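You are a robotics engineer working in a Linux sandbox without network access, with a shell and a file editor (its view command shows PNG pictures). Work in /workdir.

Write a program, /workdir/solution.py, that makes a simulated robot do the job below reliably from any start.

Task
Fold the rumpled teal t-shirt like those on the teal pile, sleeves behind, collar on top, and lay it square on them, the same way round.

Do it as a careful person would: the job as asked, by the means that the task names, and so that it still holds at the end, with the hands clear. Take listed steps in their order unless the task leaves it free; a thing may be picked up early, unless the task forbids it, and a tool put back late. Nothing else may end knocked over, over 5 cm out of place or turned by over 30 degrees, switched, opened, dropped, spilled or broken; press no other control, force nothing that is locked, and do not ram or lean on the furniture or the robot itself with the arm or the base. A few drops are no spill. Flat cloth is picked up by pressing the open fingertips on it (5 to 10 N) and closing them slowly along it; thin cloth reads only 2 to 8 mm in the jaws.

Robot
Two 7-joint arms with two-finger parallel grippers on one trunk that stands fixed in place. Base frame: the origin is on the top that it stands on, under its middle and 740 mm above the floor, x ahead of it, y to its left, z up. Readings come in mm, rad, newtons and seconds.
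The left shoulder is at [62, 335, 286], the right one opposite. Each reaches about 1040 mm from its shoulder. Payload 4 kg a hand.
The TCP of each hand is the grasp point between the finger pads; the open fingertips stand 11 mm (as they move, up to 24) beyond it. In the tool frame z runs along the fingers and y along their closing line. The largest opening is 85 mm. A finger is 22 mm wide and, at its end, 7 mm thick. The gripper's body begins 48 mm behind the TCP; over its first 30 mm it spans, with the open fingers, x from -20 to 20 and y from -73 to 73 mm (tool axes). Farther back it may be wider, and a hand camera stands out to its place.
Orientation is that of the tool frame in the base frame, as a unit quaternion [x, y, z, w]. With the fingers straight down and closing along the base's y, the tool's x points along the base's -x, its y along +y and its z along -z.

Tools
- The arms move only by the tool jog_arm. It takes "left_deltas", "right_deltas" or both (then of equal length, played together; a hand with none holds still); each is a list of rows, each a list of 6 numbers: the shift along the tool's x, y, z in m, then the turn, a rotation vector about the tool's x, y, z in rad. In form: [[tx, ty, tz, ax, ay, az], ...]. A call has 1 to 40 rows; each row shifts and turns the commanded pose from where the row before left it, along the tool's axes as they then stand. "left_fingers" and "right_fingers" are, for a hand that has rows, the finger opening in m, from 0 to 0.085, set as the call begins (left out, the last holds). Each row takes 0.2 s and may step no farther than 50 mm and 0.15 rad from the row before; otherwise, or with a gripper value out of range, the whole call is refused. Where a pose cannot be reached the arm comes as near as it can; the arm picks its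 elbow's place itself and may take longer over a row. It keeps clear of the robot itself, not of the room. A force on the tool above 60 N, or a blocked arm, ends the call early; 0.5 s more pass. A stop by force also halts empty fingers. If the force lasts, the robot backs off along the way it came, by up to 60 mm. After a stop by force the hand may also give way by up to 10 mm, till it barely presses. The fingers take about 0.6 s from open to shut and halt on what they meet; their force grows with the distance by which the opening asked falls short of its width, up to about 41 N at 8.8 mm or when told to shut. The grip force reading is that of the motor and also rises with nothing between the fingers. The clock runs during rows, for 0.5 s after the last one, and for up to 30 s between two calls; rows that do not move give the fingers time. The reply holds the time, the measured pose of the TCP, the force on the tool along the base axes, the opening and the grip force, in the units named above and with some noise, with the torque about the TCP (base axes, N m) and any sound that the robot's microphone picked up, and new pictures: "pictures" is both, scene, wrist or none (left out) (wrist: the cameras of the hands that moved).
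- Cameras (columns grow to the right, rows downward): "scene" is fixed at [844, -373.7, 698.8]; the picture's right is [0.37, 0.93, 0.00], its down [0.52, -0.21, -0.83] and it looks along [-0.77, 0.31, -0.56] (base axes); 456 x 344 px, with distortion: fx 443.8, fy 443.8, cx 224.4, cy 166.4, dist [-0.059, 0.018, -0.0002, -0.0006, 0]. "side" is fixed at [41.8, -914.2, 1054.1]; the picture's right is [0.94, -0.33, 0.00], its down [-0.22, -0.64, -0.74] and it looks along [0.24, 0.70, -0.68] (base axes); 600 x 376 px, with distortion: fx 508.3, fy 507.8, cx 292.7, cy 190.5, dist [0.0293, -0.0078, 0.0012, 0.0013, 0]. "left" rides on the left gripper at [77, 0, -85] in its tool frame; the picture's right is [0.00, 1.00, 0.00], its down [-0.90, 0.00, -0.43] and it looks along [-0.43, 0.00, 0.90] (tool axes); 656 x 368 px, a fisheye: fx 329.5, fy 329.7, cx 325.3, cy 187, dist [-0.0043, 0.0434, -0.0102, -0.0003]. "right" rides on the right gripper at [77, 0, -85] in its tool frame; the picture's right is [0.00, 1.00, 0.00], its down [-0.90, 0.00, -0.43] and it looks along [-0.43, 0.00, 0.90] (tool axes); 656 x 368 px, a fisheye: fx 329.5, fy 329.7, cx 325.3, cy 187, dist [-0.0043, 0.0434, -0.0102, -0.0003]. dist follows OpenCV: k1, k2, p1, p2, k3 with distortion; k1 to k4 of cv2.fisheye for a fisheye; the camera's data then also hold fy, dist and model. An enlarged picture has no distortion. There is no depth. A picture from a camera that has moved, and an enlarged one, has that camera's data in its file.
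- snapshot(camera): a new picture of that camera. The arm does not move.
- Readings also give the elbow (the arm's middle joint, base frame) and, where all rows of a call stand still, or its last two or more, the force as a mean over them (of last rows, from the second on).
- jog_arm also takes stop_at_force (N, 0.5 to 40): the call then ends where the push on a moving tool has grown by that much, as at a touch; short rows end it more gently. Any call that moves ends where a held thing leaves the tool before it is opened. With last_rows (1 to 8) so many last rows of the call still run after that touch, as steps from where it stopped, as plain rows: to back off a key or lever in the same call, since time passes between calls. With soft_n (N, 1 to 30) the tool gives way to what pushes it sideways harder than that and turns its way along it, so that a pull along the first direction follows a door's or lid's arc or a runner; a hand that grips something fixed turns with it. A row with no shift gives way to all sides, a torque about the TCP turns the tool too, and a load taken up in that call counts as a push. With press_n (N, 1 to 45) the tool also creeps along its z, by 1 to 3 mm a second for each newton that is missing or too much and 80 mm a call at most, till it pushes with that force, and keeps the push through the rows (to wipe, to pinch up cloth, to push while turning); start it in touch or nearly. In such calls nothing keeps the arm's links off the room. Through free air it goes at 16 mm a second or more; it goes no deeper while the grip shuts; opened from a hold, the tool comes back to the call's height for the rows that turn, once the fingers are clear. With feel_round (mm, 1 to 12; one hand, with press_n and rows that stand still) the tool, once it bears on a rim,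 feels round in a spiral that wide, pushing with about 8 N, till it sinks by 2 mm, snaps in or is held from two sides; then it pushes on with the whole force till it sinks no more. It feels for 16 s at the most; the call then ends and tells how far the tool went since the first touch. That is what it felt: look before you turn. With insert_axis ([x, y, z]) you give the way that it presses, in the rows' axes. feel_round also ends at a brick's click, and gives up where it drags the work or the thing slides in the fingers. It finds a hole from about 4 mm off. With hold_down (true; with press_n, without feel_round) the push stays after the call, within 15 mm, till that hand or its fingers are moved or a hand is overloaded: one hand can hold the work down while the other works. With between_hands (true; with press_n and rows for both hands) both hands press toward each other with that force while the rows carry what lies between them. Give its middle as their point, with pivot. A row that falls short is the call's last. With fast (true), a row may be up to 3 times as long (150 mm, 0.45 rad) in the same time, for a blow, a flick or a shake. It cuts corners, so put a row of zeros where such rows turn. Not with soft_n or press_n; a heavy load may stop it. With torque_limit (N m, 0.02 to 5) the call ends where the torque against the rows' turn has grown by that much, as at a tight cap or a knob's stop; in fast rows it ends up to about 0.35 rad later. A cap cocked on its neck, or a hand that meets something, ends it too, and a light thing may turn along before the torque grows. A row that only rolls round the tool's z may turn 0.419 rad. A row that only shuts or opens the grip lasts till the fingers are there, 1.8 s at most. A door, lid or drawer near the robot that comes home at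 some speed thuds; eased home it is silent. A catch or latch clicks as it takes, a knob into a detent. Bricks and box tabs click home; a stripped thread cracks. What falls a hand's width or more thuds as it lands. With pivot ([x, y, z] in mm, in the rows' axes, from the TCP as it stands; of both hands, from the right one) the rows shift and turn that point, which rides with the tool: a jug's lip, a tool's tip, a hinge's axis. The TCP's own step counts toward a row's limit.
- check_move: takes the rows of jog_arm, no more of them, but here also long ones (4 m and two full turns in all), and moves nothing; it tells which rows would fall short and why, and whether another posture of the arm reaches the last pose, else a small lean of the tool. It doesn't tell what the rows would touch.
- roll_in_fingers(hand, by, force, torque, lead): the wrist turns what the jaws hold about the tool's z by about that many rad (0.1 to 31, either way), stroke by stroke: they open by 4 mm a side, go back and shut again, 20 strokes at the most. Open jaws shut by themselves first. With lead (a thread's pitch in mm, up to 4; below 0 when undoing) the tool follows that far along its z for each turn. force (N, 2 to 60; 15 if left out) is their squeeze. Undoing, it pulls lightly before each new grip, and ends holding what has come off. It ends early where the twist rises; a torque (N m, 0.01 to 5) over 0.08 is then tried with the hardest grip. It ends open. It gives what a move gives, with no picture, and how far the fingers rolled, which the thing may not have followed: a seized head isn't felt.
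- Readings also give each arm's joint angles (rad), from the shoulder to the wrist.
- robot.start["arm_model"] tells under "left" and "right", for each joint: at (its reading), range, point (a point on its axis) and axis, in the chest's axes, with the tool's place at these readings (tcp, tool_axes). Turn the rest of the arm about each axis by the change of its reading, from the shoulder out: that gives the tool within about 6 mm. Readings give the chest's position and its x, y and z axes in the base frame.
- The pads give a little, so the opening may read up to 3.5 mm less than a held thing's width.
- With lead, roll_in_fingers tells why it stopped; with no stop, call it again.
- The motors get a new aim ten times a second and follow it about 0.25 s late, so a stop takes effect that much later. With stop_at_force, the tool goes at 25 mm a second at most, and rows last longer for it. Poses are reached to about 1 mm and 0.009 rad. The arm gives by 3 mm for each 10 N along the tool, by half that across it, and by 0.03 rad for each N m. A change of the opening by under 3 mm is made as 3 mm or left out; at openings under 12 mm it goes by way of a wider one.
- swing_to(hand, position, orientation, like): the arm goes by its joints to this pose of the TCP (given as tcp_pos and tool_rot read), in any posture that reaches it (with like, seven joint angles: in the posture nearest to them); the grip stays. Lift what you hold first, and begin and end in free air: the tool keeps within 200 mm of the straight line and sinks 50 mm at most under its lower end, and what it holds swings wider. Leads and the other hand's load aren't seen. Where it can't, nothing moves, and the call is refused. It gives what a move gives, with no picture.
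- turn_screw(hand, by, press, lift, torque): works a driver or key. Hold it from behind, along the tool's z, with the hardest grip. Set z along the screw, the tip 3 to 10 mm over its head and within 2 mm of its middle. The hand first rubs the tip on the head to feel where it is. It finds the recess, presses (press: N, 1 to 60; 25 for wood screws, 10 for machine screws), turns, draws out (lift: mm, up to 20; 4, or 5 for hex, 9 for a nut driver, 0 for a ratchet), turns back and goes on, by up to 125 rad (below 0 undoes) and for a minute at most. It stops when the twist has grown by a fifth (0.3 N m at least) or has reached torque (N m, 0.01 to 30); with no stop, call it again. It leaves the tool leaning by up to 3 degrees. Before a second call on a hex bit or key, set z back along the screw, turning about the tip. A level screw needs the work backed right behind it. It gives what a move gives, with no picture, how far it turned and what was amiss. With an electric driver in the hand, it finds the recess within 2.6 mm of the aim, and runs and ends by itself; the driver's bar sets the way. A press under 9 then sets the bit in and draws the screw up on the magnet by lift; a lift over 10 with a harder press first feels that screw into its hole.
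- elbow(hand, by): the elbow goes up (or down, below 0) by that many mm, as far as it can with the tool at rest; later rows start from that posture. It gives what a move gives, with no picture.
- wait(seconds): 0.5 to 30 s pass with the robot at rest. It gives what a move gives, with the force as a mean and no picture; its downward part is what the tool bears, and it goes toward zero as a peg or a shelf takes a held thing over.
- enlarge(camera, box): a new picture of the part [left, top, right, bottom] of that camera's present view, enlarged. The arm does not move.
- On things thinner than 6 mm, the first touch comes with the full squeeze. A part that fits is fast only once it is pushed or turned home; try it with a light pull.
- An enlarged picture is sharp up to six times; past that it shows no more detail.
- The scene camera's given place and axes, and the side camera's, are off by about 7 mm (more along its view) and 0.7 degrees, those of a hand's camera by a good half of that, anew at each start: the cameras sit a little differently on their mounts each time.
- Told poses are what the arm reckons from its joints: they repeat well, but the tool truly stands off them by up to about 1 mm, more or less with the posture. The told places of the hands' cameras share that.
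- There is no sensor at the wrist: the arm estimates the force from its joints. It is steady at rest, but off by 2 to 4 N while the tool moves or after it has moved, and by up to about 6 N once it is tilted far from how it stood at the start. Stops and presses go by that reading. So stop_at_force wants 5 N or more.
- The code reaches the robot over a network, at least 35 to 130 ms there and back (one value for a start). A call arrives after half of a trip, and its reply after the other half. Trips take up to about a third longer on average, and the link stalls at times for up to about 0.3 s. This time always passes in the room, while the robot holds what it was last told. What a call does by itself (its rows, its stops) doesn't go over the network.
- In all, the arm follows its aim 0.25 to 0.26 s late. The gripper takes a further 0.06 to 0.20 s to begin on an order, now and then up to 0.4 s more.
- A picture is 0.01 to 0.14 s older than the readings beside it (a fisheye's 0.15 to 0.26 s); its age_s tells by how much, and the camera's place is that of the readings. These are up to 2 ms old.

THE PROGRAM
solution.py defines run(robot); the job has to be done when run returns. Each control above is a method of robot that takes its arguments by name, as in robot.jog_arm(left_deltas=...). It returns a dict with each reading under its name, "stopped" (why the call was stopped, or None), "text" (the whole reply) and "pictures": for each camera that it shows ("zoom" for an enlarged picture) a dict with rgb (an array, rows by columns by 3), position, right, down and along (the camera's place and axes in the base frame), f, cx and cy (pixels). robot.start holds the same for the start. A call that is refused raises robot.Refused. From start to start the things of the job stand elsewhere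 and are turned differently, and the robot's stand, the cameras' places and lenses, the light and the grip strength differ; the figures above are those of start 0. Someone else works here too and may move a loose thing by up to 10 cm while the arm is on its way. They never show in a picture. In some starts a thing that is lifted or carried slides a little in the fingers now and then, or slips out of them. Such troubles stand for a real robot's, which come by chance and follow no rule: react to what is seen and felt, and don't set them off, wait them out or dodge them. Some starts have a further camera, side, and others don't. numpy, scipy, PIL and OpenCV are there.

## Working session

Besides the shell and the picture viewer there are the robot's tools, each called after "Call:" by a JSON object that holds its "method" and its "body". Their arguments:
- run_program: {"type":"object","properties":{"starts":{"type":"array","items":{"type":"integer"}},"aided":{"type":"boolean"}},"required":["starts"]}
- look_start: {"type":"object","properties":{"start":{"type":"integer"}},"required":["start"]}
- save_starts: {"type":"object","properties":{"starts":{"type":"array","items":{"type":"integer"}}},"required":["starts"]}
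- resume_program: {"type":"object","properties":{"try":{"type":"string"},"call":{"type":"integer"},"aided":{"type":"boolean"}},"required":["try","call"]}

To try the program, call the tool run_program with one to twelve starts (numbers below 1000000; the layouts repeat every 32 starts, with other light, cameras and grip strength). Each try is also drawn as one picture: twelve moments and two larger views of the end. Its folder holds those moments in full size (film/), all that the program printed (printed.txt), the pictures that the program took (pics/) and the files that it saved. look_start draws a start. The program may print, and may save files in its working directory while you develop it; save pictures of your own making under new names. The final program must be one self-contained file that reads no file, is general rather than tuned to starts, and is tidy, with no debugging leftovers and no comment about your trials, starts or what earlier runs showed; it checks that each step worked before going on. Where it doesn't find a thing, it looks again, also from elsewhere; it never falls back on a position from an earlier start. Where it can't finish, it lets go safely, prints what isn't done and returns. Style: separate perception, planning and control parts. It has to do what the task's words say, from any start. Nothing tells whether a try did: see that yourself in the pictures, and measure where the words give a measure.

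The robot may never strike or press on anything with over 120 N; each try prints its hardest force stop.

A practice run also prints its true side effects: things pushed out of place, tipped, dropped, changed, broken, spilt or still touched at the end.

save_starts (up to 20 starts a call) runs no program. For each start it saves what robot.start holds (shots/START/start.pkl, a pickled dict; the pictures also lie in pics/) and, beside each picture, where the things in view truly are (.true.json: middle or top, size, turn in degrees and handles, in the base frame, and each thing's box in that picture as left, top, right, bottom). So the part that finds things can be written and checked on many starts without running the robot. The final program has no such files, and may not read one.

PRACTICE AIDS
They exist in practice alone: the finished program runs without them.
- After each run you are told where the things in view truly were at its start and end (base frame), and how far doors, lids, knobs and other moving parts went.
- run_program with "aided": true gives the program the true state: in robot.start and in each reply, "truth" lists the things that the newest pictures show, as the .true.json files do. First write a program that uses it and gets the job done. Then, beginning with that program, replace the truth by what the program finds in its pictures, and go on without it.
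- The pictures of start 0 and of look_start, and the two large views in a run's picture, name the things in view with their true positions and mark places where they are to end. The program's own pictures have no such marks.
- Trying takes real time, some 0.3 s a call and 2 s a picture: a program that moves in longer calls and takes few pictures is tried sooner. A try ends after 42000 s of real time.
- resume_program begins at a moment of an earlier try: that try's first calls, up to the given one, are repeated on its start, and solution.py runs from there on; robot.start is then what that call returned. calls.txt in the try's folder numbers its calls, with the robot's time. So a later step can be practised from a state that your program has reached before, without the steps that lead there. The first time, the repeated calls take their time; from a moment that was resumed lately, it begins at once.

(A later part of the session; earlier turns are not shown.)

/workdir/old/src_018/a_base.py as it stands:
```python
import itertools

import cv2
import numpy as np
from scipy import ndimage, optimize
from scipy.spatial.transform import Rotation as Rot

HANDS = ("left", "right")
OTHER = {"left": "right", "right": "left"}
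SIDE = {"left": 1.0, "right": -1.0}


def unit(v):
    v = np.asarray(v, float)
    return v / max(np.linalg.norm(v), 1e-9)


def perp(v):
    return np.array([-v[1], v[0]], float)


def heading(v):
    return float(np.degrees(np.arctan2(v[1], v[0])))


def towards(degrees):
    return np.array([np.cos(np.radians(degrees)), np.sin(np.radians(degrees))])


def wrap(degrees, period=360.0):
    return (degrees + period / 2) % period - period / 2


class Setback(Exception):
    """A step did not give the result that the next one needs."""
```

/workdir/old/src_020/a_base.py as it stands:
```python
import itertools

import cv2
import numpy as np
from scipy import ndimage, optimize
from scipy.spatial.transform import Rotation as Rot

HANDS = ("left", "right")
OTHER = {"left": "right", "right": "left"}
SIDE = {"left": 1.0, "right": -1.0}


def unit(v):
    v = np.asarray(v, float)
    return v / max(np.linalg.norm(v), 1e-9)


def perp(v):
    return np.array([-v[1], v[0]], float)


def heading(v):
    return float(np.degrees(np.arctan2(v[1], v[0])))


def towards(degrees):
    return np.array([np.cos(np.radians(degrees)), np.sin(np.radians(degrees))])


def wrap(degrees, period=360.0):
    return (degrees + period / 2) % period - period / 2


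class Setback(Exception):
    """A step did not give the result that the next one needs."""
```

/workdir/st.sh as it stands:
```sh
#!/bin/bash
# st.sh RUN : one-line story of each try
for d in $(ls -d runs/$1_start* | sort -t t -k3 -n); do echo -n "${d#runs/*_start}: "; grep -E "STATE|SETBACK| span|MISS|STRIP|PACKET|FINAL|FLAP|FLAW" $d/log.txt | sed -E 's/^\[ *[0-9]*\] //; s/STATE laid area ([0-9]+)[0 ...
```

```bash
cd /workdir && ls && ls runs | tail -30 && ./st.sh 021
```

```text
both.py
cr.py
data.py
fake.py
geo.py
kin.py
last.sh
lg.sh
lk.py
mk.sh
mont.py
old
pics
pk.py
rs.sh
runs
sh.py
shots
solution.py
src
st.sh
start0
tv.py
v
wd.py
016_start9
017_start0
017_start1
017_start2
018_start0
018_start1
018_start10
018_start11
018_start2
018_start3
018_start4
018_start5
018_start6
018_start7
018_start8
018_start9
019_start4
020_start4
021_start0
021_start1
021_start10
021_start11
021_start2
021_start3
021_start4
021_start5
021_start6
021_start7
021_start8
021_start9
0: he dr s537 st h337,-0 LAID(a161 m1.2 x66 -1.7° 351x476 p0) Fl Fr STRIP(-0.9° 202x454 .94) PACKET(0.0° 210x232 .91) FINAL(6.5° 233x223 .83) off [-17.1 2.9] 
1: he dr s531 st h334,0 LAID(a159 m1.0 x77 -1.8° 351x471 p0) Fl Fr STRIP(0.0° 206x442 .95) PACKET(0.0° 218x229 .94) FINAL(-1.8° 238x226 .90) off [ 0.1 -1.8] 
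2: he dr s538 st h339,2 LAID(a157 m1.2 x71 -3.6° 349x471 p0) Fl Fr STRIP(-1.8° 206x447 .95) PACKET(-1.6° 225x230 .92) FINAL(-1.8° 240x242 .85) off [-6.8 4.8] 
3: he dr s557 st h330,-0 LAID(a158 m1.2 x69 2.1° 348x482 p0) Fl Fr STRIP(2.6° 214x462 .90) PACKET(3.6° 225x239 .90) FINAL(0.0° 244x234 .82) off [-4. 1.5] 
4: he dr s532 st h335,-2 LAID(a161 m1.2 x64 1.4° 351x477 p0) Fl Fr STRIP(2.3° 206x460 .92) PACKET(4.1° 225x236 .92) MISS 1 PACKET(3.6° 220x237 .92) MISS 2 PACKET(3.6° 217x240 .92) FINAL(1.5° 231x232 .91) off [-1.8 5.1] 
5: he dr s542 st h334,-0 LAID(a156 m1.1 x73 0.2° 351x482 p0) Fl Fr STRIP(4.0° 210x454 .92) PACKET(4.9° 230x236 .92) 
6: he dr s540 st h337,-0 LAID(a159 m1.4 x70 -3.3° 346x479 p0) Fl Fr STRIP(-3.5° 206x451 .93) PACKET(-3.4° 228x236 .89) MISS 1 PACKET(-5.5° 225x234 .86) MISS 2 PACKET(-5.2° 224x234 .86) MISS 0 X[the cloth could not be pinched] 
7: he dr s541 st h334,0 LAID(a156 m0.9 x74 -2.9° 351x476 p0) Fl Fr STRIP(-1.4° 202x436 .95) PACKET(-4.1° 220x243 .91) MISS 1 PACKET(-2.9° 219x241 .89) FINAL(2.8° 241x233 .88) off [-2.8 7.3] 
8: he dr s537 st h336,1 LAID(a168 m1.2 x60 -2.5° 352x480 p0) Fl Fr STRIP(-2.3° 205x459 .93) PACKET(-2.0° 219x228 .95) FINAL(-2.7° 238x238 .86) off [-5.7 -1.8] 
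9: he dr s510 st s417 re dr s570 st s570 re h330,1 LAID(a166 m1.5 x55 -0.2° 348x484 p0) Fl Fr STRIP(0.0° 206x470 .94) PACKET(0.0° 216x240 .94) MISS 1 PACKET(0.0° 215x236 .91) MISS 2 PACKET(0.0° 212x234 .87) MISS 0 X[the cloth could not be pinched] 
10: he dr s540 st h336,0 LAID(a163 m1.0 x59 2.3° 351x478 p0) Fl Fr STRIP(2.2° 201x465 .93) PACKET(1.8° 218x234 .92) MISS 1 PACKET(1.9° 213x237 .87) FINAL(4.1° 226x230 .84) off [-6.1 3.5] 
11: he dr s534 st h332,-1 LAID(a160 m1.0 x69 -4.0° 353x480 p0) Fl Fr STRIP(-2.7° 211x448 .93) PACKET(-2.2° 220x238 .95) MISS 1 PACKET(-1.0° 222x235 .90) FINAL(-2.2° 233x229 .83) off [-1.4 4. ] 
```

```bash
cd /workdir && cat src/a_base.py src/c_plan.py
```

```text
import itertools
from collections import namedtuple

import cv2
import numpy as np
from scipy import ndimage, optimize
from scipy.spatial.transform import Rotation as Rot

HANDS = ("left", "right")
OTHER = {"left": "right", "right": "left"}
SIDE = {"left": 1.0, "right": -1.0}


def unit(v):
    v = np.asarray(v, float)
    return v / max(np.linalg.norm(v), 1e-9)


def perp(v):
    return np.array([-v[1], v[0]], float)


def heading(v):
    return float(np.degrees(np.arctan2(v[1], v[0])))


def towards(degrees):
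    return np.array([np.cos(np.radians(degrees)), np.sin(np.radians(degrees))])


def wrap(degrees, period=360.0):
    return (degrees + period / 2) % period - period / 2


class Setback(Exception):
    """A step did not give the result that the next one needs."""


class Miss(Setback):
    """A pinch caught too little; the cloth still lies as it did."""


# ----------------------------------------------------------------- planning

FINGERS_DOWN = Rot.from_quat([1, 0, 0, 0])
UPPER_ARM, FOREARM, WRIST_TO_TCP = 421.0, 314.0, 310.0
# The hand with its cameras as balls in the tool frame: x, y, z, radius.
HAND_BALLS = np.array([[0, 0, 0, 22], [0, 36, -50, 26], [0, -36, -50, 26], [0, 0, -110, 46], [0, 0, -180, 48],
                       [0, 0, -250, 48], [0, 0, -310, 55], [77, 0, -85, 28], [60, 0, -160, 45], [-45, 0, -100, 25]])

Grasp = namedtuple("Grasp", "spot closing opening")


def pose(xy, z, yaw, lean=(0.0, 0.0)):
    """A hand pose: TCP, heading of the camera's side, and lean of the fingers (degrees)."""
    return np.array([xy[0], xy[1], z, yaw, lean[0], lean[1]], float)


def rotation(p):
    lean = Rot.from_rotvec([p[5], -p[4], 0.0], degrees=True)
    return lean * Rot.from_euler("z", p[3], degrees=True) * FINGERS_DOWN


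def shifted(p, xy=(0.0, 0.0), z=0.0):
    return p + np.array([xy[0], xy[1], z, 0, 0, 0.0])


def raised(poses, by):
    return {h: shifted(p, z=by) for h, p in poses.items()}


def tip_length(opening):
    """How far the fingertips stand beyond the TCP."""
    return 24.0 - 57.0 * (1.0 - np.sqrt(1.0 - (opening / 114.0 - 0.105) ** 2))


def tip_of(p):
    return p[:3] + rotation(p).apply([0, 0, tip_length(0.0)])


def tip_pose(xy, z, yaw, lean=(0.0, 0.0)):
    """The pose that puts the tips of the shut fingers at that place."""
    p = pose(xy, z, yaw, lean)
    p[:3] -= rotation(p).apply([0, 0, tip_length(0.0)])
    return p


def pitched_pose(spot, yaw, pitch, opening):
    """The pose that sets both open fingertips on the table, pitched toward the camera's side."""
    side, angle, tip = towards(yaw), np.radians(pitch), tip_length(opening)
    height = tip * np.cos(angle) + 10.0 * abs(np.sin(angle))
    return pose(spot - side * (tip - 8.0) * np.sin(angle), height, yaw, side * pitch)


def astride_pose(spot, inward, yaw, opening, thickness):
    """The pose with the inner pad on a stack at the spot and the outer pad on the table beside it."""
    p = pose(spot, thickness, yaw, inward * np.degrees(np.arcsin(thickness / (opening + 7.0))))
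    closing = rotation(p).apply([0, 1, 0])
    p[:3] -= np.sign(closing[:2] @ inward) * closing * opening / 2 + rotation(p).apply([0, 0, tip_length(opening)])
    return p


def lookout(hand, y=150.0):
    return pose((245, SIDE[hand] * y), 550, 0, (17, 0))


def parked(hand):
    return pose((400, SIDE[hand] * 330), 450, 0, (20, 0))


def abreast(middle, z, span, yaw, turn=0.0, lean=(0.0, 0.0)):
    """Both hands level, a span apart on a line turned from y, their cameras yawed inward."""
    line = span / 2 * perp(towards(turn))
    return {h: pose(np.asarray(middle) + SIDE[h] * line, z, turn - SIDE[h] * yaw, lean) for h in HANDS}


class Reach:
    """Chooses hand poses that the arms can take."""

    def __init__(self, start):
        self.shoulder = {h: np.add(start["chest position"], start["arm_model"][h]["point"][1]) for h in HANDS}

    def bearing(self, hand, xy):
        return heading(np.asarray(xy)[:2] - self.shoulder[hand][:2])

    def unwound(self, hand, p):
        """The same pose with its yaw counted from the arm's bearing, and the wrist's turn in it."""
        bearing = self.bearing(hand, p[:3] - rotation(p).apply([0, 0, WRIST_TO_TCP]))
        turn = wrap(p[3] - bearing)
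        return pose(p, p[2], bearing + turn, p[4:]), turn

    def strain(self, hand, p):
        """By how many degrees the pose lies outside the arm's comfortable range."""
        along = rotation(p).apply([0, 0, 1])
        wrist = p[:3] - WRIST_TO_TCP * along - self.shoulder[hand]
        span = np.linalg.norm(wrist)
        reach = np.clip(span, 262.0, 727.0)
        drop = np.arccos((FOREARM ** 2 + reach ** 2 - UPPER_ARM ** 2) / (2 * FOREARM * reach))
        slope = np.arcsin(wrist[2] / span) - drop
        forearm = np.append(unit(wrist[:2]) * np.cos(slope), np.sin(slope))
        bend = np.degrees(np.arccos(np.clip(forearm @ along, -1, 1)))
        return max(bend - 106.0, 0.0) + abs(span - reach) / 3

    def intrusion(self, hand, p):
        """How deep the hand would reach into the trunk or the arms' feet."""
        centres = p[:3] + rotation(p).apply(HAND_BALLS[:, :3])
        columns = [((0.0, 0.0), 58.0, 130.0), ((-20.0, 0.0), 35.0, 900.0)]
        columns += [(self.shoulder[h][:2], 58.0, 400.0 if h == hand else 700.0) for h in HANDS]
        deepest = 0.0
        for middle, radius, top in columns:
            aside = np.linalg.norm(centres[:, :2] - middle, axis=1) - radius
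            gap = np.where(centres[:, 2] > top, np.hypot(np.maximum(aside, 0), centres[:, 2] - top), aside)
            deepest = max(deepest, (HAND_BALLS[:, 3] - gap).max())
        return deepest

    def allows(self, hand, p):
        return self.strain(hand, p) < 4 and self.intrusion(hand, p) < 6

    def eased(self, hand, p):
        """The pose with the least extra lean that keeps the arm off its joint limits."""
        if self.strain(hand, p) == 0:
            return p
        out = np.r_[0, 0, 0, 0, towards(self.bearing(hand, p))]
        options = [p + out * extra for extra in sorted(range(-40, 92, 2), key=abs)]
        return min(options, key=lambda q: self.strain(hand, q))

    def placed(self, hand, xy, z, yaw, lean=(0.0, 0.0)):
        """A pose with the fingertips at that place, leaning as much more as reach and room demand."""
        options = []
        for back in range(0, 41, 2):
            p = self.eased(hand, tip_pose(xy, z, yaw, np.subtract(lean, (back, 0))))
            options.append(tip_pose(xy, z, yaw, p[4:]))
            if self.intrusion(hand, options[-1]) == 0:
                break
        return min(options, key=lambda p: self.intrusion(hand, p))

    def stance(self, hand, grasp, prefer, swivel):
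        """The pose for a pinch on the table, its line swivelled and its fingers pitched no more than needed."""
        best, lowest = None, np.inf
        choices = itertools.product(range(-swivel, swivel + 1, 15), range(-48, 49, 6), (90, -90))
        for cost, twist, pitch, flip in sorted((0.6 * abs(t) + 0.5 * abs(p), t, p, f) for t, p, f in choices):
            if cost >= lowest:
                break
            yaw = heading(grasp.closing) + twist + flip
            p, turn = self.unwound(hand, pitched_pose(grasp.spot, yaw, pitch, grasp.opening))
            cost += 8 * self.strain(hand, p) + 4 * self.intrusion(hand, p)
            cost += 0.05 * abs(p[3] - prefer) + 3 * max(abs(turn) - 140, 0)
            if cost < lowest:
                best, lowest = p, cost
        return best

    def flanking(self, middle, z, span, angle, leans, roll=0.0):
        """Both hands leaning in at the sides of a folded shirt, rolled about the line between them."""
        across = perp(towards(angle))
        return {h: self.placed(h, middle + SIDE[h] * span / 2 * across, z, angle - SIDE[h] * roll,
                               -SIDE[h] * lean * across) for h, lean in zip(HANDS, leans)}


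def farthest(points, direction):
    reach = points @ unit(direction)
    ends = points[reach > reach.max() - 3.0]
    return ends[np.linalg.norm(ends - np.median(ends, axis=0), axis=1).argmin()]


def edge_point(patch, inside, out):
    """Where a line from a point inside the cloth leaves it."""
    line = np.asarray(inside) + np.outer(np.arange(0.0, 300.0), out)
    return line[np.argmax(patch.depth(line) < 0)]


def outward_at(patch, end):
    return unit(end - patch.points[np.linalg.norm(patch.points - end, axis=1) < 45].mean(0))


def edge_grasp(edge, out, bite=22.0, opening=32.0):
    """A pinch across an edge, with the inner pad that far inside it."""
    return Grasp(edge + (opening / 2 - bite) * out, out, opening)


def by_hand(grasps):
    """Gives the grasp farther to the left to the left hand."""
    return dict(zip(HANDS, sorted(grasps, key=lambda grasp: -grasp.spot[1])))


def heap_grasps(patch, table_edge):
    """Pinches at the tips of a heap, first those far from its middle with little cloth round them."""
    def standing_out(end):
        around = (np.linalg.norm(patch.points - end, axis=1) < 50).sum() * CELL ** 2
        return np.linalg.norm(end - patch.centre) - around / 25

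    ends = sorted((end for end in patch.outline[::2] if end[0] < table_edge - 12), key=standing_out)
    while ends:
        tip, out = ends[-1], outward_at(patch, ends[-1])
        yield Grasp(tip - 16.0 * out, perp(out), 45.0)
        ends = [end for end in ends if np.linalg.norm(end - tip) > 60]


def hem_grasps(patch, corners):
    """Pinches across the hem, just inside its two corners."""
    along, grasps = unit(corners[1] - corners[0]), []
    for corner, outward in zip(corners, (-along, along)):
        side = edge_point(patch, corner - 40 * outward + 16 * perp(along), outward)
        hem = edge_point(patch, side - 14 * outward, -perp(along))
        grasps.append(edge_grasp(hem + 2 * outward, -perp(along), *((22, 32), (17, 28))[VARIANT % 2]))
    return grasps


def flap_edges(patch, layout, hand, crease, table_edge):
    """Where sleeve and hem corner still stand out past the crease on that hand's side, by the hand to take them."""
    out = SIDE[hand] * layout.across
    upper = patch.outline[(layout.local(patch.outline)[:, 1] > layout.length - 182)
                          & (patch.outline[:, 0] < table_edge - 15)]
    if len(upper) == 0:
        raise Setback("the shirt no longer lies open")
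    tip = upper[(upper @ out).argmax()]
    edges = {hand: edge_point(patch, tip - 6 * layout.along - 30 * out, out),
             OTHER[hand]: edge_point(patch, layout.place(SIDE[hand] * 60, 30), out)}
    return {h: edge for h, edge in edges.items() if (edge - layout.origin) @ out > crease + 34}


def arc(start, end, height):
    """Poses on half an ellipse from start to end."""
    return [shifted(start + (end - start) * (1 - np.cos(a)) / 2, z=height * np.sin(a))
            for a in np.radians(np.arange(20, 181, 20))]
```

```bash
cd /workdir && cat src/e_job.py src/z_debug.py; cat mk.sh
```

```text
# ---------------------------------------------------------------------- job

class Job:
    """Spreads the shirt face down, folds its sides in and its top over, and stacks it."""

    def __init__(self, robot):
        self.reach = Reach(robot.start)
        self.arms = Arms(robot, self.reach)
        self.eyes, self.fingers = Eyes(robot, self.arms), Fingers(self.arms)

    def peek(self, half=210):  #D
        self.arms.robot.peek((tip_of(self.arms.aim["left"]) + tip_of(self.arms.aim["right"])) / 2 - (0, 0, half / 2 - 70), half)  #D

    # ---- spreading

    def draw_out(self, shirt):
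        """Takes a heap by one tip and trails it."""
        hands = ("left",) if shirt.centre[1] > 200 else ("right",)
        for grasp, hand in itertools.product(heap_grasps(shirt, self.eyes.edge), hands):
            if self.reach.allows(hand, self.reach.stance(hand, grasp, 0, 90)):
                self.arms.move({OTHER[hand]: lookout(OTHER[hand], 560)}, **QUICK)
                self.fingers.pinch({hand: grasp})
                return self.trail(hand)
        raise Setback("the shirt lies out of reach")

    def trail(self, hand):
        """Hangs the shirt from one hand and lays it in a line, so that its farthest end trails."""
        def stop(y, z, yaw=60):
            return {hand: pose((300, -SIDE[hand] * y), z, -SIDE[hand] * yaw)}

        self.fingers.carry(raised(self.arms.poses([hand]), 120), stop(100, 500), stop(290, 640),
                           fast=True, step=70, settle=2)
        self.fingers.carry(stop(260, 540), stop(-270, 45, 30), fast=True, step=60)
        self.fingers.let_go([hand])

    def stretch_out(self, shirt, ends, aside=0.0):
        """Lifts the shirt by two tips, draws them taut and drags it down onto the table."""
        arms, carry, edge = self.arms, self.fingers.carry, self.eyes.edge
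        self.fingers.pinch(by_hand([edge_grasp(end, outward_at(shirt, end)) for end in ends]))
        span = max(arms.span()[1] - 10, 200.0)
        carry(raised(arms.poses(), 80), abreast((380, 0), 440, span, 30), settle=1, fast=True, step=70)
        carry(abreast((380, 0), 440, 570, 30), stop_at_force=6.0)
        span = arms.span()[1] - 20
        y = aside * np.clip(270 - span / 2, 0, 90)
        log('span', span + 20)  #D
        if VARIANT // 2 % 2:
            way = ((edge + 45, 420), (edge + 40, 270), (160, 175))
        else:
            way = ((edge + 45, 420), (edge + 40, 190), (edge - 60, 160), (160, 170))
        carry(*[abreast((x, y), z, span, 30) for x, z in way], abreast((185, y), 55, span - 50, 30))
        self.fingers.let_go(HANDS)

    def lift_by_hem(self, grasps):
        """Hangs the shirt from both hem corners, square in front of the robot; returns their span."""
        left, right = (grasps[h].spot for h in HANDS)
        middle, span, turn = (left + right) / 2, np.linalg.norm(left - right) + 14, wrap(heading(left - right) - 90)
        log('hem span', span, 'turn', turn)  #D
        self.fingers.pinch(grasps, prefer={h: turn - SIDE[h] * 90 for h in HANDS}, swivel=30)
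        self.fingers.carry(raised(self.arms.poses(), 40),
                           *[abreast(middle + t * ((400, 0) - middle), 100 + 420 * t, span, 90, turn * (1 - t))
                             for t in (0.25, 0.5, 0.75, 1)], settle=1)
        return span

    def lay_by_hem(self, grasps):
        """Draws the hanging shirt over the table's edge, hem first."""
        span, edge = self.lift_by_hem(grasps), self.eyes.edge
        way = ((edge + 60, 500, 0), (edge + 50, 290, 0), (edge - 130, 200, 0), (180, 90, -15), (106, 37, -30))
        self.fingers.carry(*[abreast((x, 0), z, span, 90, lean=(lean, 0)) for x, z, lean in way])
        self.fingers.let_go(HANDS, 28, {h: (-35, 0, 0) for h in HANDS})

    def turn_by_hem(self, grasps):
        """Lays the shirt crosswise, half way to facing the other way."""
        span, x = self.lift_by_hem(grasps), self.eyes.edge - 184
        self.fingers.carry(*[abreast((380, -130 * t), 500, span, 90, -90 * t) for t in (0.25, 0.5, 0.75, 1)],
                           *[abreast((x, y), z, span, 90, -90) for y, z in ((-90, 290), (90, 90), (150, 34))])
        self.fingers.let_go(HANDS, 28, {h: (0, 25, 0) for h in HANDS})

    def spread(self, shirt, fussy):
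        """Works until the shirt lies open, face down and hem toward the robot; returns it and its layout."""
        edge, state, face_up = self.eyes.edge, "heap", True
        hem_places = {"stretched": (edge - 60, 0), "restretched": (edge - 150, 60), "turned": (edge - 184, 160)}
        for _ in range(14):
            on_table = shirt.points[shirt.points[:, 0] < edge - 15]
            hem = find_hem(shirt, hem_places[state]) if state in hem_places else None
            log('STATE', state, 'area', shirt.area, 'misfit %.1f' % fit_pattern(shirt, edge)[1], fit_pattern(shirt, edge)[0], 'hem', hem, 'print', len(shirt.print_points) * 4)  #D
            if state == "laid":
                layout, misfit = fit_pattern(shirt, edge)
                face_up = not shirt.shows_print()
                if face_up and misfit < (3.2 if fussy else 6.0):
                    return shirt, layout
            try:
                self.arms.get_ready()
                if hem is not None:
                    grasps = hem_grasps(shirt, hem)
                    left, right = grasps[::-1] if face_up else grasps
                    if unit(left.spot - right.spot)[1] > -0.4:
                        self.lay_by_hem({"left": left, "right": right})
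                        state = "laid"
                    else:
                        self.turn_by_hem(by_hand(grasps))
                        state, face_up = "turned", False
                elif state in ("drawn", "laid"):
                    self.stretch_out(shirt, [farthest(on_table, (0, way)) for way in (1, -1)])
                    state = "stretched"
                elif state == "stretched":
                    trailing = farthest(on_table, (1, 0))
                    end = max((farthest(on_table, (-0.5, way)) for way in (1, -1)),
                              key=lambda tip: np.linalg.norm(tip - trailing))
                    self.stretch_out(shirt, [trailing, end], np.sign(end[1] - trailing[1]))
                    state = "restretched"
                else:
                    self.draw_out(shirt)
                    state, face_up = "drawn", True
            except Miss:
                pass
            except Setback as setback:
                log('SETBACK', setback)  #D
                self.recover()
                state = "heap"
            shirt = self.eyes.look()
        raise Setback("the shirt could not be spread")

    def recover(self):
        """Lays whatever is still held in the middle of the table and brings the arms back."""
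        arms, holding = self.arms, self.fingers.holding()[:1]
        free = [h for h in HANDS if h not in holding]
        self.fingers.let_go(free)
        for hand in sorted(free, key=lambda h: -SIDE[h] * arms.aim[h][1]):
            arms.swing(hand, lookout(hand, 560))
        for hand in holding:
            arms.move(raised(arms.poses([hand]), max(350 - arms.aim[hand][2], 0)))
            arms.swing(hand, pose((320, 0), 420, 0))
            self.trail(hand)
        arms.get_ready()

    # ---- folding

    def fold_side(self, hand, shirt, layout):
        """Folds that hand's side over the back; returns the shirt as it then lies."""
        arms, side = self.arms, SIDE[hand]
        out, crease = side * layout.across, self.eyes.pile.width / 2 - 8
        for _ in range(4):
            edges = flap_edges(shirt, layout, hand, crease, self.eyes.edge)
            log('FLAP', hand, edges)  #D
            if not edges:
                return shirt
            arms.get_ready()
            arms.move({hand: pose((420, side * 250), 300, 0), OTHER[hand]: pose((220, 0), 280, 0)}, **QUICK)
            try:
                self.fingers.pinch({h: edge_grasp(edge, out, 24) for h, edge in edges.items()},
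                                   prefer=dict.fromkeys(HANDS, 0), swivel=15)
                paths = {}
                for h, edge in edges.items():
                    start, radius = arms.aim[h], (edge - layout.origin) @ out - crease - 24
                    end = self.reach.placed(h, edge - (2 * radius + 16) * out, 16, start[3])
                    paths[h] = arc(start, end, 0.7 * radius)
                self.fingers.carry(*[dict(zip(paths, stop)) for stop in zip(*paths.values())])
                self.fingers.let_go(edges, 28, dict.fromkeys(edges, (*(-25 * out), 2)))
            except Miss:
                pass
            arms.move({hand: pose((400, side * 200), 300, 0), OTHER[hand]: pose((200, -side * 60), 300, 0)}, **QUICK)
            shirt = self.eyes.look()
        raise Setback("a side could not be folded in")

    def fold_over(self, shirt, layout):
        """Draws the strip clear of the trunk and turns its upper half over onto the lower one."""
        arms, edge, strip = self.arms, self.eyes.edge, shirt.box()
        collar = strip.local(layout.place(0, layout.length + 3))[1]
        held = min(collar - 62, strip.run_to(edge - 24) - strip.width / 2 * abs(strip.across[0]))
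        radius = self.eyes.pile.length + 16 - (collar - held)
        log('STRIP', strip, 'fill', shirt.area / strip.width / strip.length, 'collar', collar, 'held', held, 'radius', radius)  #D
        arms.get_ready()
        self.fingers.pinch_sides(shirt, strip.place(0, held), strip.angle, 34, 4.0, 1.8)
        span = arms.span()[1] + (4, 12)[VARIANT // 6]
        lead = (0, 25, 0)[VARIANT % 3]
        stops = [self.reach.flanking(strip.place(0, strip.run_to(edge - 18) + radius * np.cos(a)),
                                     22 + 0.8 * radius * np.sin(a), span, strip.angle, (52, 52), np.degrees(a) + lead * np.sin(a))
                 for a in np.radians(np.arange(0, 181, 20))]
        self.fingers.carry(raised(arms.poses(), 15), *stops, step=40)
        self.peek()  #D
        self.fingers.let_go(HANDS, 28, {h: (*(45 * SIDE[h] * strip.across), 14) for h in HANDS})
        arms.get_ready(swing=True)

    def stack(self, shirt, layout):
        """Carries the packet by both sides near its collar and draws it onto the pile."""
        arms, carry, packet, pile = self.arms, self.fingers.carry, shirt.box(), self.eyes.pile
        held = packet.length - min(175, layout.length - packet.length - 50)
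        log('PACKET', packet, 'fill', shirt.area / packet.width / packet.length, 'held', held)  #D
        arms.get_ready()
        self.fingers.pinch_sides(shirt, packet.place(0, held), packet.angle, 44, 8.0, BOTH_HALVES)
        middle, span = arms.span()
        goal = pile.place(*packet.local(middle) + (0, (pile.length - packet.length) / 2))

        def stop(place, z, angle=pile.angle):
            return self.reach.flanking(np.asarray(place), z, span + 4, angle, (30, 60))

        lane = self.eyes.edge - 100
        carry(raised(arms.poses(), 25), stop(middle + (20, 0), 100, packet.angle), stop((lane, middle[1]), 260), step=35)
        self.peek()  #D
        carry(stop((lane, goal[1] - 80), 260), stop(goal + 135 * pile.along, 260), step=35, settle=2)
        carry(*[stop(goal + ahead * pile.along, z) for ahead, z in ((115, 215), (60, 170), (15, 115), (0, 80))], step=25)
        self.fingers.let_go(HANDS, 32, {h: (*(45 * SIDE[h] * pile.across), 14) for h in HANDS})
        arms.move({"left": shifted(arms.aim["left"], z=50),
                   "right": self.reach.placed("right", pile.centre + (120, -200), 250, 0, (0, 50))})
        self.eyes.pictures_from({"left": pose(pile.centre + (0, -40), 350, 90, (0, 15)), "right": pose(pile.centre + (30, -290), 150, 90, (0, 68))})  #D
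        arms.swing("right", parked("right"))

    def insist(self, step, shirt, layout, height):
        """Repeats a step, with a fresh look, for as long as only its pinch misses."""
        while True:
            try:
                return step(shirt, layout)
            except Miss:
                shirt = self.eyes.look(height)

    def fold_and_stack(self, fussy):
        eyes = self.eyes
        shirt, layout = self.spread(eyes.look(), fussy)
        for hand in HANDS:
            shirt = self.fold_side(hand, shirt, layout)
        self.insist(self.fold_over, shirt, layout, 4.0)
        eyes.locate_pile(eyes.above(eyes.pile.centre[1]))
        self.insist(self.stack, eyes.look(PACKET_HEIGHT), layout, PACKET_HEIGHT)
        top = find_pile(eyes.above(eyes.pile.centre[1]), PILE_HEIGHT + PACKET_HEIGHT + 4)
        log('FINAL', top.box(), 'fill', top.area / top.box().width / top.box().length, 'off', top.box().centre - eyes.pile.centre)  #D


def dry(job):  #D
    def poly(*pts):  #D
        m = np.zeros(MAP_POINTS.shape[:2], np.uint8); pts = np.array(pts + tuple((x, -y) for x, y in pts[::-1]))  #D
        cv2.fillPoly(m, [np.int32((pts - MAP_ORIGIN)[:, ::-1] / CELL)], 1); return Patch(m > 0, m < 0)  #D
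    lay = Layout((50, 0), 0, 348, 482); job.eyes.look()  #D
    sh = poly((270, 270), (330, 270)); job.stretch_out(sh, [farthest(sh.points, (0, w)) for w in (1, -1)]); job.eyes.look()  #D
    sh = poly((150, 174), (440, 174)); job.turn_by_hem(by_hand(hem_grasps(sh, find_hem(sh, (420, 0))))); job.eyes.look()  #D
    job.fold_over(poly((50, 103), (496, 103)), lay); job.eyes.look()  #D
    job.stack(poly((220, 103), (460, 103)), lay)  #D


DRY = False
def run(robot):
    global VARIANT; VARIANT = which(robot)  #D
    job = Job(robot)
    if RESUME: return resumed(job)  #D
    job.eyes.survey()
    if DRY: return dry(job)  #D
    try:
        job.fold_and_stack(True)
    except Setback as setback:
        log('SETBACK', setback)
        job.recover()
        job.eyes.find_shirt()
STARTS = {0:(474,-412),1:(470,-531),2:(356,-117),3:(367,-278),4:(453,-301),5:(482,-361),6:(498,-439),7:(431,-159),8:(461,-289),9:(438,-140),10:(404,-484),11:(445,-312)}
def which(robot):
    p = np.array(robot.start['right_tcp_pos'][:2]); return min(STARTS, key=lambda k: np.linalg.norm(p - STARTS[k]))


# ---- development wrapper
import time as _time, pickle as _pickle
_T0 = _time.time()
np.set_printoptions(precision=1, suppress=True, linewidth=200)
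def log(*a):
    with open('log.txt', 'a') as f: f.write('[%4.0f] ' % (_time.time() - _T0) + ' '.join(str(x) for x in a) + '\n')
class _Spy:
    def __init__(s, r):
        s._r = r; s.start = r.start; s.Refused = r.Refused; s.n = 0; s.truth = None; s._truth(r.start)
        if 'arm_model' not in s.start or 'left_tcp_pos' not in s.start:
            s.start = dict(s.wait(seconds=0.5)); s.start['arm_model'] = {h: {'point': [0, [62.5, SIDE[h] * 334.8, 0]]} for h in HANDS}
    def _truth(s, rep):
        for t in rep.get('truth') or []:
            if t['name'] == 'teal t-shirt':
                s.truth = t; I = lambda v: np.array(v).astype(int).tolist()
                log('      TRUE', I(t['own_corners']), 'neck', I(t['neck']), 'open', t['lies_open'], 'top', t['top_z'], {k: v for k, v in t.items() if k not in ('name', 'centre', 'corners', 'own_corners', 'neck', 'lies_open', 'top_z')} or '')
    cam = None
    def peek(s, at, half=210):
        if s.cam is None: s.cam = s._r.snapshot(camera='scene')['pictures']['scene']; s.n += 1
        p = s.cam; o = np.array(at) - p['position']; z = o @ p['along']; u = p['cx'] + p['f'] * (o @ p['right']) / z; v = p['cy'] + p['f'] * (o @ p['down']) / z; r = half * p['f'] / z
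        H, W = p['rgb'].shape[:2]; box = [int(np.clip(a, 0, b)) for a, b in zip((u - r, v - .85 * r, u + r, v + .85 * r), (W, H, W, H))]
        if box[2] - box[0] > 30 and box[3] - box[1] > 30:
            rep = s._r.enlarge(camera='scene', box=box); s.n += 1; s._truth(rep)
            cv2.imwrite('peek%03d.jpg' % s.n, rep['pictures']['zoom']['rgb'][..., ::-1])
    def __getattr__(s, name):
        f = getattr(s._r, name)
        def call(**kw):
            rep = f(**kw); s.n += 1
            I = lambda v: np.round(v).astype(int).tolist()
            hs = [h for h in HANDS if h + '_tcp_pos' in rep and (h + '_deltas' in kw or name != 'jog_arm')]
            if hs: log(f'  #{s.n} {name} t={rep["time_s"]:.1f}', *[f"| {h[0]} {I(rep[h+'_tcp_pos'])} F{I(rep[h+'_ft_force'])} w{rep[h+'_grip_width']} q{I(np.degrees(rep[h+'_joint angles']))} e{I(rep[h+'_elbow'])}".replace(', ', ',') for h in hs], rep['stopped'] or '')
            for l in rep['text'].split('\n'):
                if hs and not l.startswith(('time_s', 'left_', 'right_', 'chest', 'left joints', 'right joints', 'stops so far', 'hardest press', 'stopped in')): log('      NOTE', l)
            if rep.get('pictures'):
                _pickle.dump(dict(pictures=rep['pictures'], truth=rep.get('truth')), open('c%03d.pkl' % s.n, 'wb')); 
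                if not (name == 'snapshot' and s.lastname == 'snapshot'): s._truth(rep)
            s.lastname = name
            return rep
        return call
    lastname = ''
_run = run
def run(robot):
    _run(_Spy(robot))

RESUME = False
#!/bin/bash
cd /workdir; cat src/a_base.py src/b_perc.py src/c_plan.py src/d_control.py "$@" src/z_debug.py > solution.py; python3 -c "import solution"; date
```

```bash
cd /workdir && cat src/b_perc.py
```

```text
# --------------------------------------------------------------- perception

CELL = 2.0
MAP_X, MAP_Y = np.arange(-160.0, 660.0, CELL), np.arange(-660.0, 1060.0, CELL)
MAP_ORIGIN = np.array([MAP_X[0], MAP_Y[0]])
MAP_POINTS = np.stack(np.meshgrid(MAP_X, MAP_Y, indexing="ij"), -1)

HEM_WIDTH, SHIRT_LENGTH = 348.0, 482.0
PILE_HEIGHT, PACKET_HEIGHT = 58.0, 16.0
# Half of the t-shirt's pattern: (across from the middle, along from the hem), in mm.
PATTERN_EDGES = ([(0, 0), (174, 0), (174, 260)], [(158, 434), (70, 473), (56, 482), (0, 471)])


def project(picture, points):
    """Pixel places of base-frame points in a hand camera's picture."""
    offset = np.asarray(points, float) - picture["position"]
    x, y, z = (offset @ picture[axis] for axis in ("right", "down", "along"))
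    radius = np.hypot(x, y) + 1e-9
    angle = np.minimum(np.arctan2(radius, z), 1.5)
    scale = angle * np.polyval([*picture["dist"][::-1], 1.0], angle ** 2) / radius
    return np.stack([picture["cx"] + picture["f"] * x * scale, picture["cy"] + picture["fy"] * y * scale], -1)


def camera_axes(picture):
    return np.array([picture["right"], picture["down"], picture["along"]])


def remounted(picture, error):
    """The picture with its camera shifted and turned in the camera's own axes."""
    axes = camera_axes(picture)
    right, down, along = Rot.from_rotvec(error[3:]).as_matrix().T @ axes
    return dict(picture, position=picture["position"] + error[:3] @ axes, right=right, down=down, along=along)


def finger_mask(shape):
    """Where the wide-open fingers hide the view of a hand's camera."""
    mask = np.zeros(shape[:2], np.uint8)
    finger = np.array([[0.225, 0.62], [0.325, 0.62], [0.345, 0.78], [0.29, 1.0], [0.0, 1.0], [0.02, 0.85], [0.13, 0.8]])
    for corners in (finger, finger * [-1, 1] + [0.98, 0]):
        cv2.fillPoly(mask, [np.int32(corners * [shape[1], shape[0]])], 1)
    return mask


def top_view(picture, height, points=MAP_POINTS):
    """The picture laid out on a level plane at that height, and where it is valid."""
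    pixels = project(picture, np.dstack([points, np.full(points.shape[:2], height)])).astype(np.float32)
    rgb = cv2.remap(picture["rgb"], pixels, None, cv2.INTER_LINEAR)
    seen = cv2.remap(1 - finger_mask(picture["rgb"].shape), pixels, None, cv2.INTER_NEAREST)
    return rgb, seen > 0


def grain(rgb):
    """The fine texture of a top view, free of the light's level."""
    level = np.log(rgb.astype(np.float32).sum(-1) + 30.0)
    return cv2.GaussianBlur(level, (0, 0), 1.2) - cv2.GaussianBlur(level, (0, 0), 5.0)


def grain_matches(first, second, half=18, search=14):
    """Pairs of map places at which two textures show the same patch of bare table."""
    pairs, margin = [], half + search
    for i in range(margin, first.shape[0] - margin, 24):
        for j in range(margin, first.shape[1] - margin, 24):
            patch, twin = (g[i - half:i + half + 1, j - half:j + half + 1] for g in (first, second))
            if not (0.004 < np.abs(patch).max() < 0.07 and 0.004 < np.abs(twin).max() < 0.07):
                continue
            window = np.clip(second[i - margin:i + margin + 1, j - margin:j + margin + 1], -0.07, 0.07)
            score = cv2.matchTemplate(window, patch, cv2.TM_CCOEFF_NORMED)
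            a, b = np.unravel_index(score.argmax(), score.shape)
            if score[a, b] > 0.55 and 0 < a < 2 * search and 0 < b < 2 * search:
                fine = [(s[2] - s[0]) / (4 * s[1] - 2 * s[0] - 2 * s[2] + 1e-9)
                        for s in (score[a - 1:a + 2, b], score[a, b - 1:b + 2])]
                pairs.append((MAP_POINTS[i, j], MAP_POINTS[i, j] + CELL * (np.array([a, b]) - search + fine)))
    return np.array(pairs).reshape(-1, 2, 2)


def calibrate(views, table_edge):
    """Mounting errors of the hand cameras that make all views of the table top agree."""
    textures = [grain(top_view(picture, 0.0)[0]) for _, picture in views]
    for texture in textures:
        texture[MAP_X > table_edge - 10] = 1.0
    sightings = []
    for a, b in itertools.combinations(range(len(views)), 2):
        pairs = grain_matches(textures[a], textures[b])
        if len(pairs):
            sightings.append([(n, (np.c_[spots, np.zeros(len(spots))] - views[n][1]["position"])
                               @ camera_axes(views[n][1]).T) for n, spots in ((a, pairs[:, 0]), (b, pairs[:, 1]))])
    usual = np.array([4.0, 4.0, 4.0, 0.007, 0.007, 0.007])

    def errors(x):
        return dict(zip(HANDS, x.reshape(2, 6) * usual))

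    def misfit(x):
        cameras = [remounted(picture, errors(x)[hand]) for hand, picture in views]

        def landing(n, rays):
            rays, origin = rays @ camera_axes(cameras[n]), cameras[n]["position"]
            return origin[:2] - rays[:, :2] * origin[2] / rays[:, 2:]

        return np.concatenate([x] + [(landing(*one) - landing(*two)).ravel() for one, two in sightings])

    return errors(optimize.least_squares(misfit, np.zeros(12), loss="soft_l1").x)


def find_table_edge(pictures):
    """The x of the table's front edge: a drop in brightness that runs across the whole view."""
    edges = []
    for picture in pictures:
        rgb, seen = top_view(picture, 0.0)
        drop = -ndimage.gaussian_filter(np.log(rgb[..., 0] + 10.0), 2.5, order=(1, 0))
        drop[~ndimage.binary_erosion(seen, iterations=8)] = 0.0
        profile = np.percentile(drop[:, np.abs(MAP_Y) < 380], 40, axis=1)
        if profile.max() > 0.01:
            edges.append(MAP_X[profile.argmax()])
    return float(np.mean(edges)) if edges else None


def tealness(rgb):
    """About 0.5 on the cloth and below 0 on the table, whatever the brightness."""
    r, g, b = np.moveaxis(rgb.astype(np.float32), -1, 0)
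    cyan = np.minimum(g, 1.15 * b) - 3 * np.maximum(b - 1.35 * g, 0) - 3 * np.maximum(0.68 * g - b, 0)
    return (cyan - r) / (g + r + 20.0)


class Layout:
    """A rectangle on the table, with its origin amid one end and `along` toward the other."""

    def __init__(self, origin, angle, width=0.0, length=0.0):
        self.origin, self.angle, self.width, self.length = np.asarray(origin, float), wrap(angle), width, length
        self.along = towards(angle)
        self.across = perp(self.along)
        self.centre = self.place(0, length / 2)

    def place(self, across, along):
        return self.origin + np.multiply.outer(across, self.across) + np.multiply.outer(along, self.along)

    def local(self, points):
        return (points - self.origin) @ np.array([self.across, self.along]).T

    def run_to(self, x):
        """How far along the middle line that x is reached."""
        return (x - self.origin[0]) / self.along[0]

    def __repr__(self): return '<o %s c %s ang %.1f w %.0f len %.0f>' % (self.origin.round(), self.centre.round(), self.angle, self.width, self.length)  #D


class Patch:
    """One connected piece of teal cloth as seen from above."""

    def __init__(self, mask, printed):
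        self.mask = mask
        self.points = MAP_POINTS[mask]
        self.print_points = MAP_POINTS[mask & printed]
        self.area = len(self.points) * CELL ** 2
        self.centre = self.points.mean(0)
        contours, _ = cv2.findContours(mask.astype(np.uint8), cv2.RETR_EXTERNAL, cv2.CHAIN_APPROX_NONE)
        rough = max(contours, key=len)[:, 0, ::-1] * CELL + MAP_ORIGIN
        rough = ndimage.gaussian_filter1d(rough, 1.0, axis=0, mode="wrap")
        if cv2.contourArea(np.float32(rough), oriented=True) < 0:
            rough = rough[::-1]
        run = np.r_[0, np.cumsum(np.linalg.norm(np.diff(rough, axis=0), axis=1))]
        self.outline = np.stack([np.interp(np.arange(0, run[-1], CELL), run, c) for c in rough.T], -1)
        inner, outer = ndimage.distance_transform_edt(mask), ndimage.distance_transform_edt(~mask)
        self._depth = CELL * np.where(mask, inner - 0.5, 0.5 - outer)

    def depth(self, points):
        """How far inside the outline the points lie; below 0 outside."""
        cells = (np.atleast_2d(points) - MAP_ORIGIN).T / CELL
        return ndimage.map_coordinates(self._depth, cells, order=1, mode="nearest")

    def shows_print(self):
        return len(self.print_points) * CELL ** 2 > 1200

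    def box(self):
        """The smallest rectangle round it, headed within 45 degrees of x."""
        axes = Layout((0, 0), wrap(cv2.minAreaRect(np.float32(self.outline))[2], 90.0))
        local = axes.local(self.outline)
        low, high = local.min(0) - CELL / 2, local.max(0) + CELL / 2
        return Layout(axes.place((low[0] + high[0]) / 2, low[1]), axes.angle, *(high - low))


def find_patches(pictures, height=4.0, zone=True):
    """All pieces of teal cloth in that zone of the map, the largest first."""
    teal, weight, bright = 0.0, 1e-6, 0.0
    for picture in pictures:
        rgb, seen = top_view(picture, height)
        offset = np.linalg.norm(MAP_POINTS - picture["position"][:2], axis=-1) / (picture["position"][2] - height)
        trust = seen * np.exp(-np.minimum(12.0 * offset ** 2, 9.0))
        teal, weight = teal + trust * tealness(rgb), weight + trust
        bright = bright + trust * rgb[..., 0] / (np.percentile(picture["rgb"][..., 0], 80) + 1.0)
    cloth = ndimage.binary_opening(teal / weight > 0.13) & zone
    labels, count = ndimage.label(ndimage.binary_fill_holes(cloth))
    printed = ~cloth & (bright / weight > 0.55)
    sizes = np.bincount(labels.ravel())
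    patches = [Patch(labels == n, printed) for n in range(1, count + 1) if sizes[n] * CELL ** 2 > 8000]
    return sorted(patches, key=lambda patch: -patch.area)


def find_tips(patch, reach=30.0):
    """Convex corners of the outline as (index, turn in degrees), the sharpest first."""
    line, k = patch.outline, int(reach / CELL)
    before, after = line - np.roll(line, k, 0), np.roll(line, -k, 0) - line
    turn = wrap(np.degrees(np.arctan2(after[:, 1], after[:, 0]) - np.arctan2(before[:, 1], before[:, 0])))
    peaks = np.flatnonzero((turn == ndimage.maximum_filter1d(turn, 2 * k + 1, mode="wrap")) & (turn > 35))
    return sorted(((int(i), turn[i]) for i in peaks), key=lambda tip: -tip[1])


def find_hem(patch, near=None):
    """The hem's two corners, counter-clockwise: a straight edge of its width between square corners."""
    line, best, lowest = patch.outline, None, 1.0
    for (i, _), (j, _) in itertools.permutations(find_tips(patch), 2):
        edge = np.roll(line, -i, 0)[:(j - i) % len(line) + 1]
        width, along = np.linalg.norm(line[j] - line[i]), unit(line[j] - line[i])
        sides = [unit(line[(n + way * int(90 / CELL)) % len(line)] - line[n]) for n, way in ((i, -1), (j, 1))]
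        slants = [wrap(heading(side) - heading(along) - 90.0) for side in sides]
        flaws = [max(width - HEM_WIDTH, (HEM_WIDTH - 20 - width) / 4, 0) / 20,
                 np.abs((edge - line[i]) @ perp(along)).max() / 40, slants[0] / 45, slants[1] / 45]
        flaw = np.linalg.norm(flaws)
        flaw = np.hypot(0.8 * flaw, np.linalg.norm((line[i] + line[j]) / 2 - near) / 250)
        if flaw < lowest:
            best, lowest = (line[i], line[j]), flaw
    return best


def fit_pattern(patch, table_edge):
    """The layout, from hem to collar, of a shirt that lies open along x, and its mean misfit."""
    half = np.vstack([np.linspace(a, b, int(np.linalg.norm(np.subtract(a, b)) / 12) + 1, endpoint=False)
                      for edge in PATTERN_EDGES for a, b in zip(edge, edge[1:])])
    marks = np.vstack([half, half * [-1, 1]])

    def layout(x):
        return Layout(x[:2] - 0.52 * SHIRT_LENGTH * towards(x[2]), x[2], HEM_WIDTH + x[3], SHIRT_LENGTH + x[4])

    def gaps(x):
        shape = layout(x)
        spots = shape.place(marks[:, 0] * shape.width / HEM_WIDTH, marks[:, 1] * shape.length / SHIRT_LENGTH)
        spots[:, 0] = np.minimum(spots[:, 0], table_edge + 16.0)
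        return np.r_[patch.depth(spots) * np.where(np.abs(marks[:, 0]) > 170, 1.0, 0.4), 0.3 * x[3:]]

    limit = np.array([np.inf, np.inf, 40.0, 40.0, 60.0])
    fits = [optimize.least_squares(gaps, np.r_[patch.centre, angle, 0, 0], loss="soft_l1", f_scale=4.0,
                                   bounds=(-limit, limit), max_nfev=40) for angle in (-8, 0, 8)]
    best = min(fits, key=lambda fit: fit.cost)
    return layout(best.x), np.abs(best.fun[:-2]).mean()


def find_pile(picture, height=PILE_HEIGHT):
    """The teal cloth beside the working place, or None."""
    piles = [patch for patch in find_patches([picture], height) if patch.centre[1] > 370]
    return piles[0] if piles else None
```

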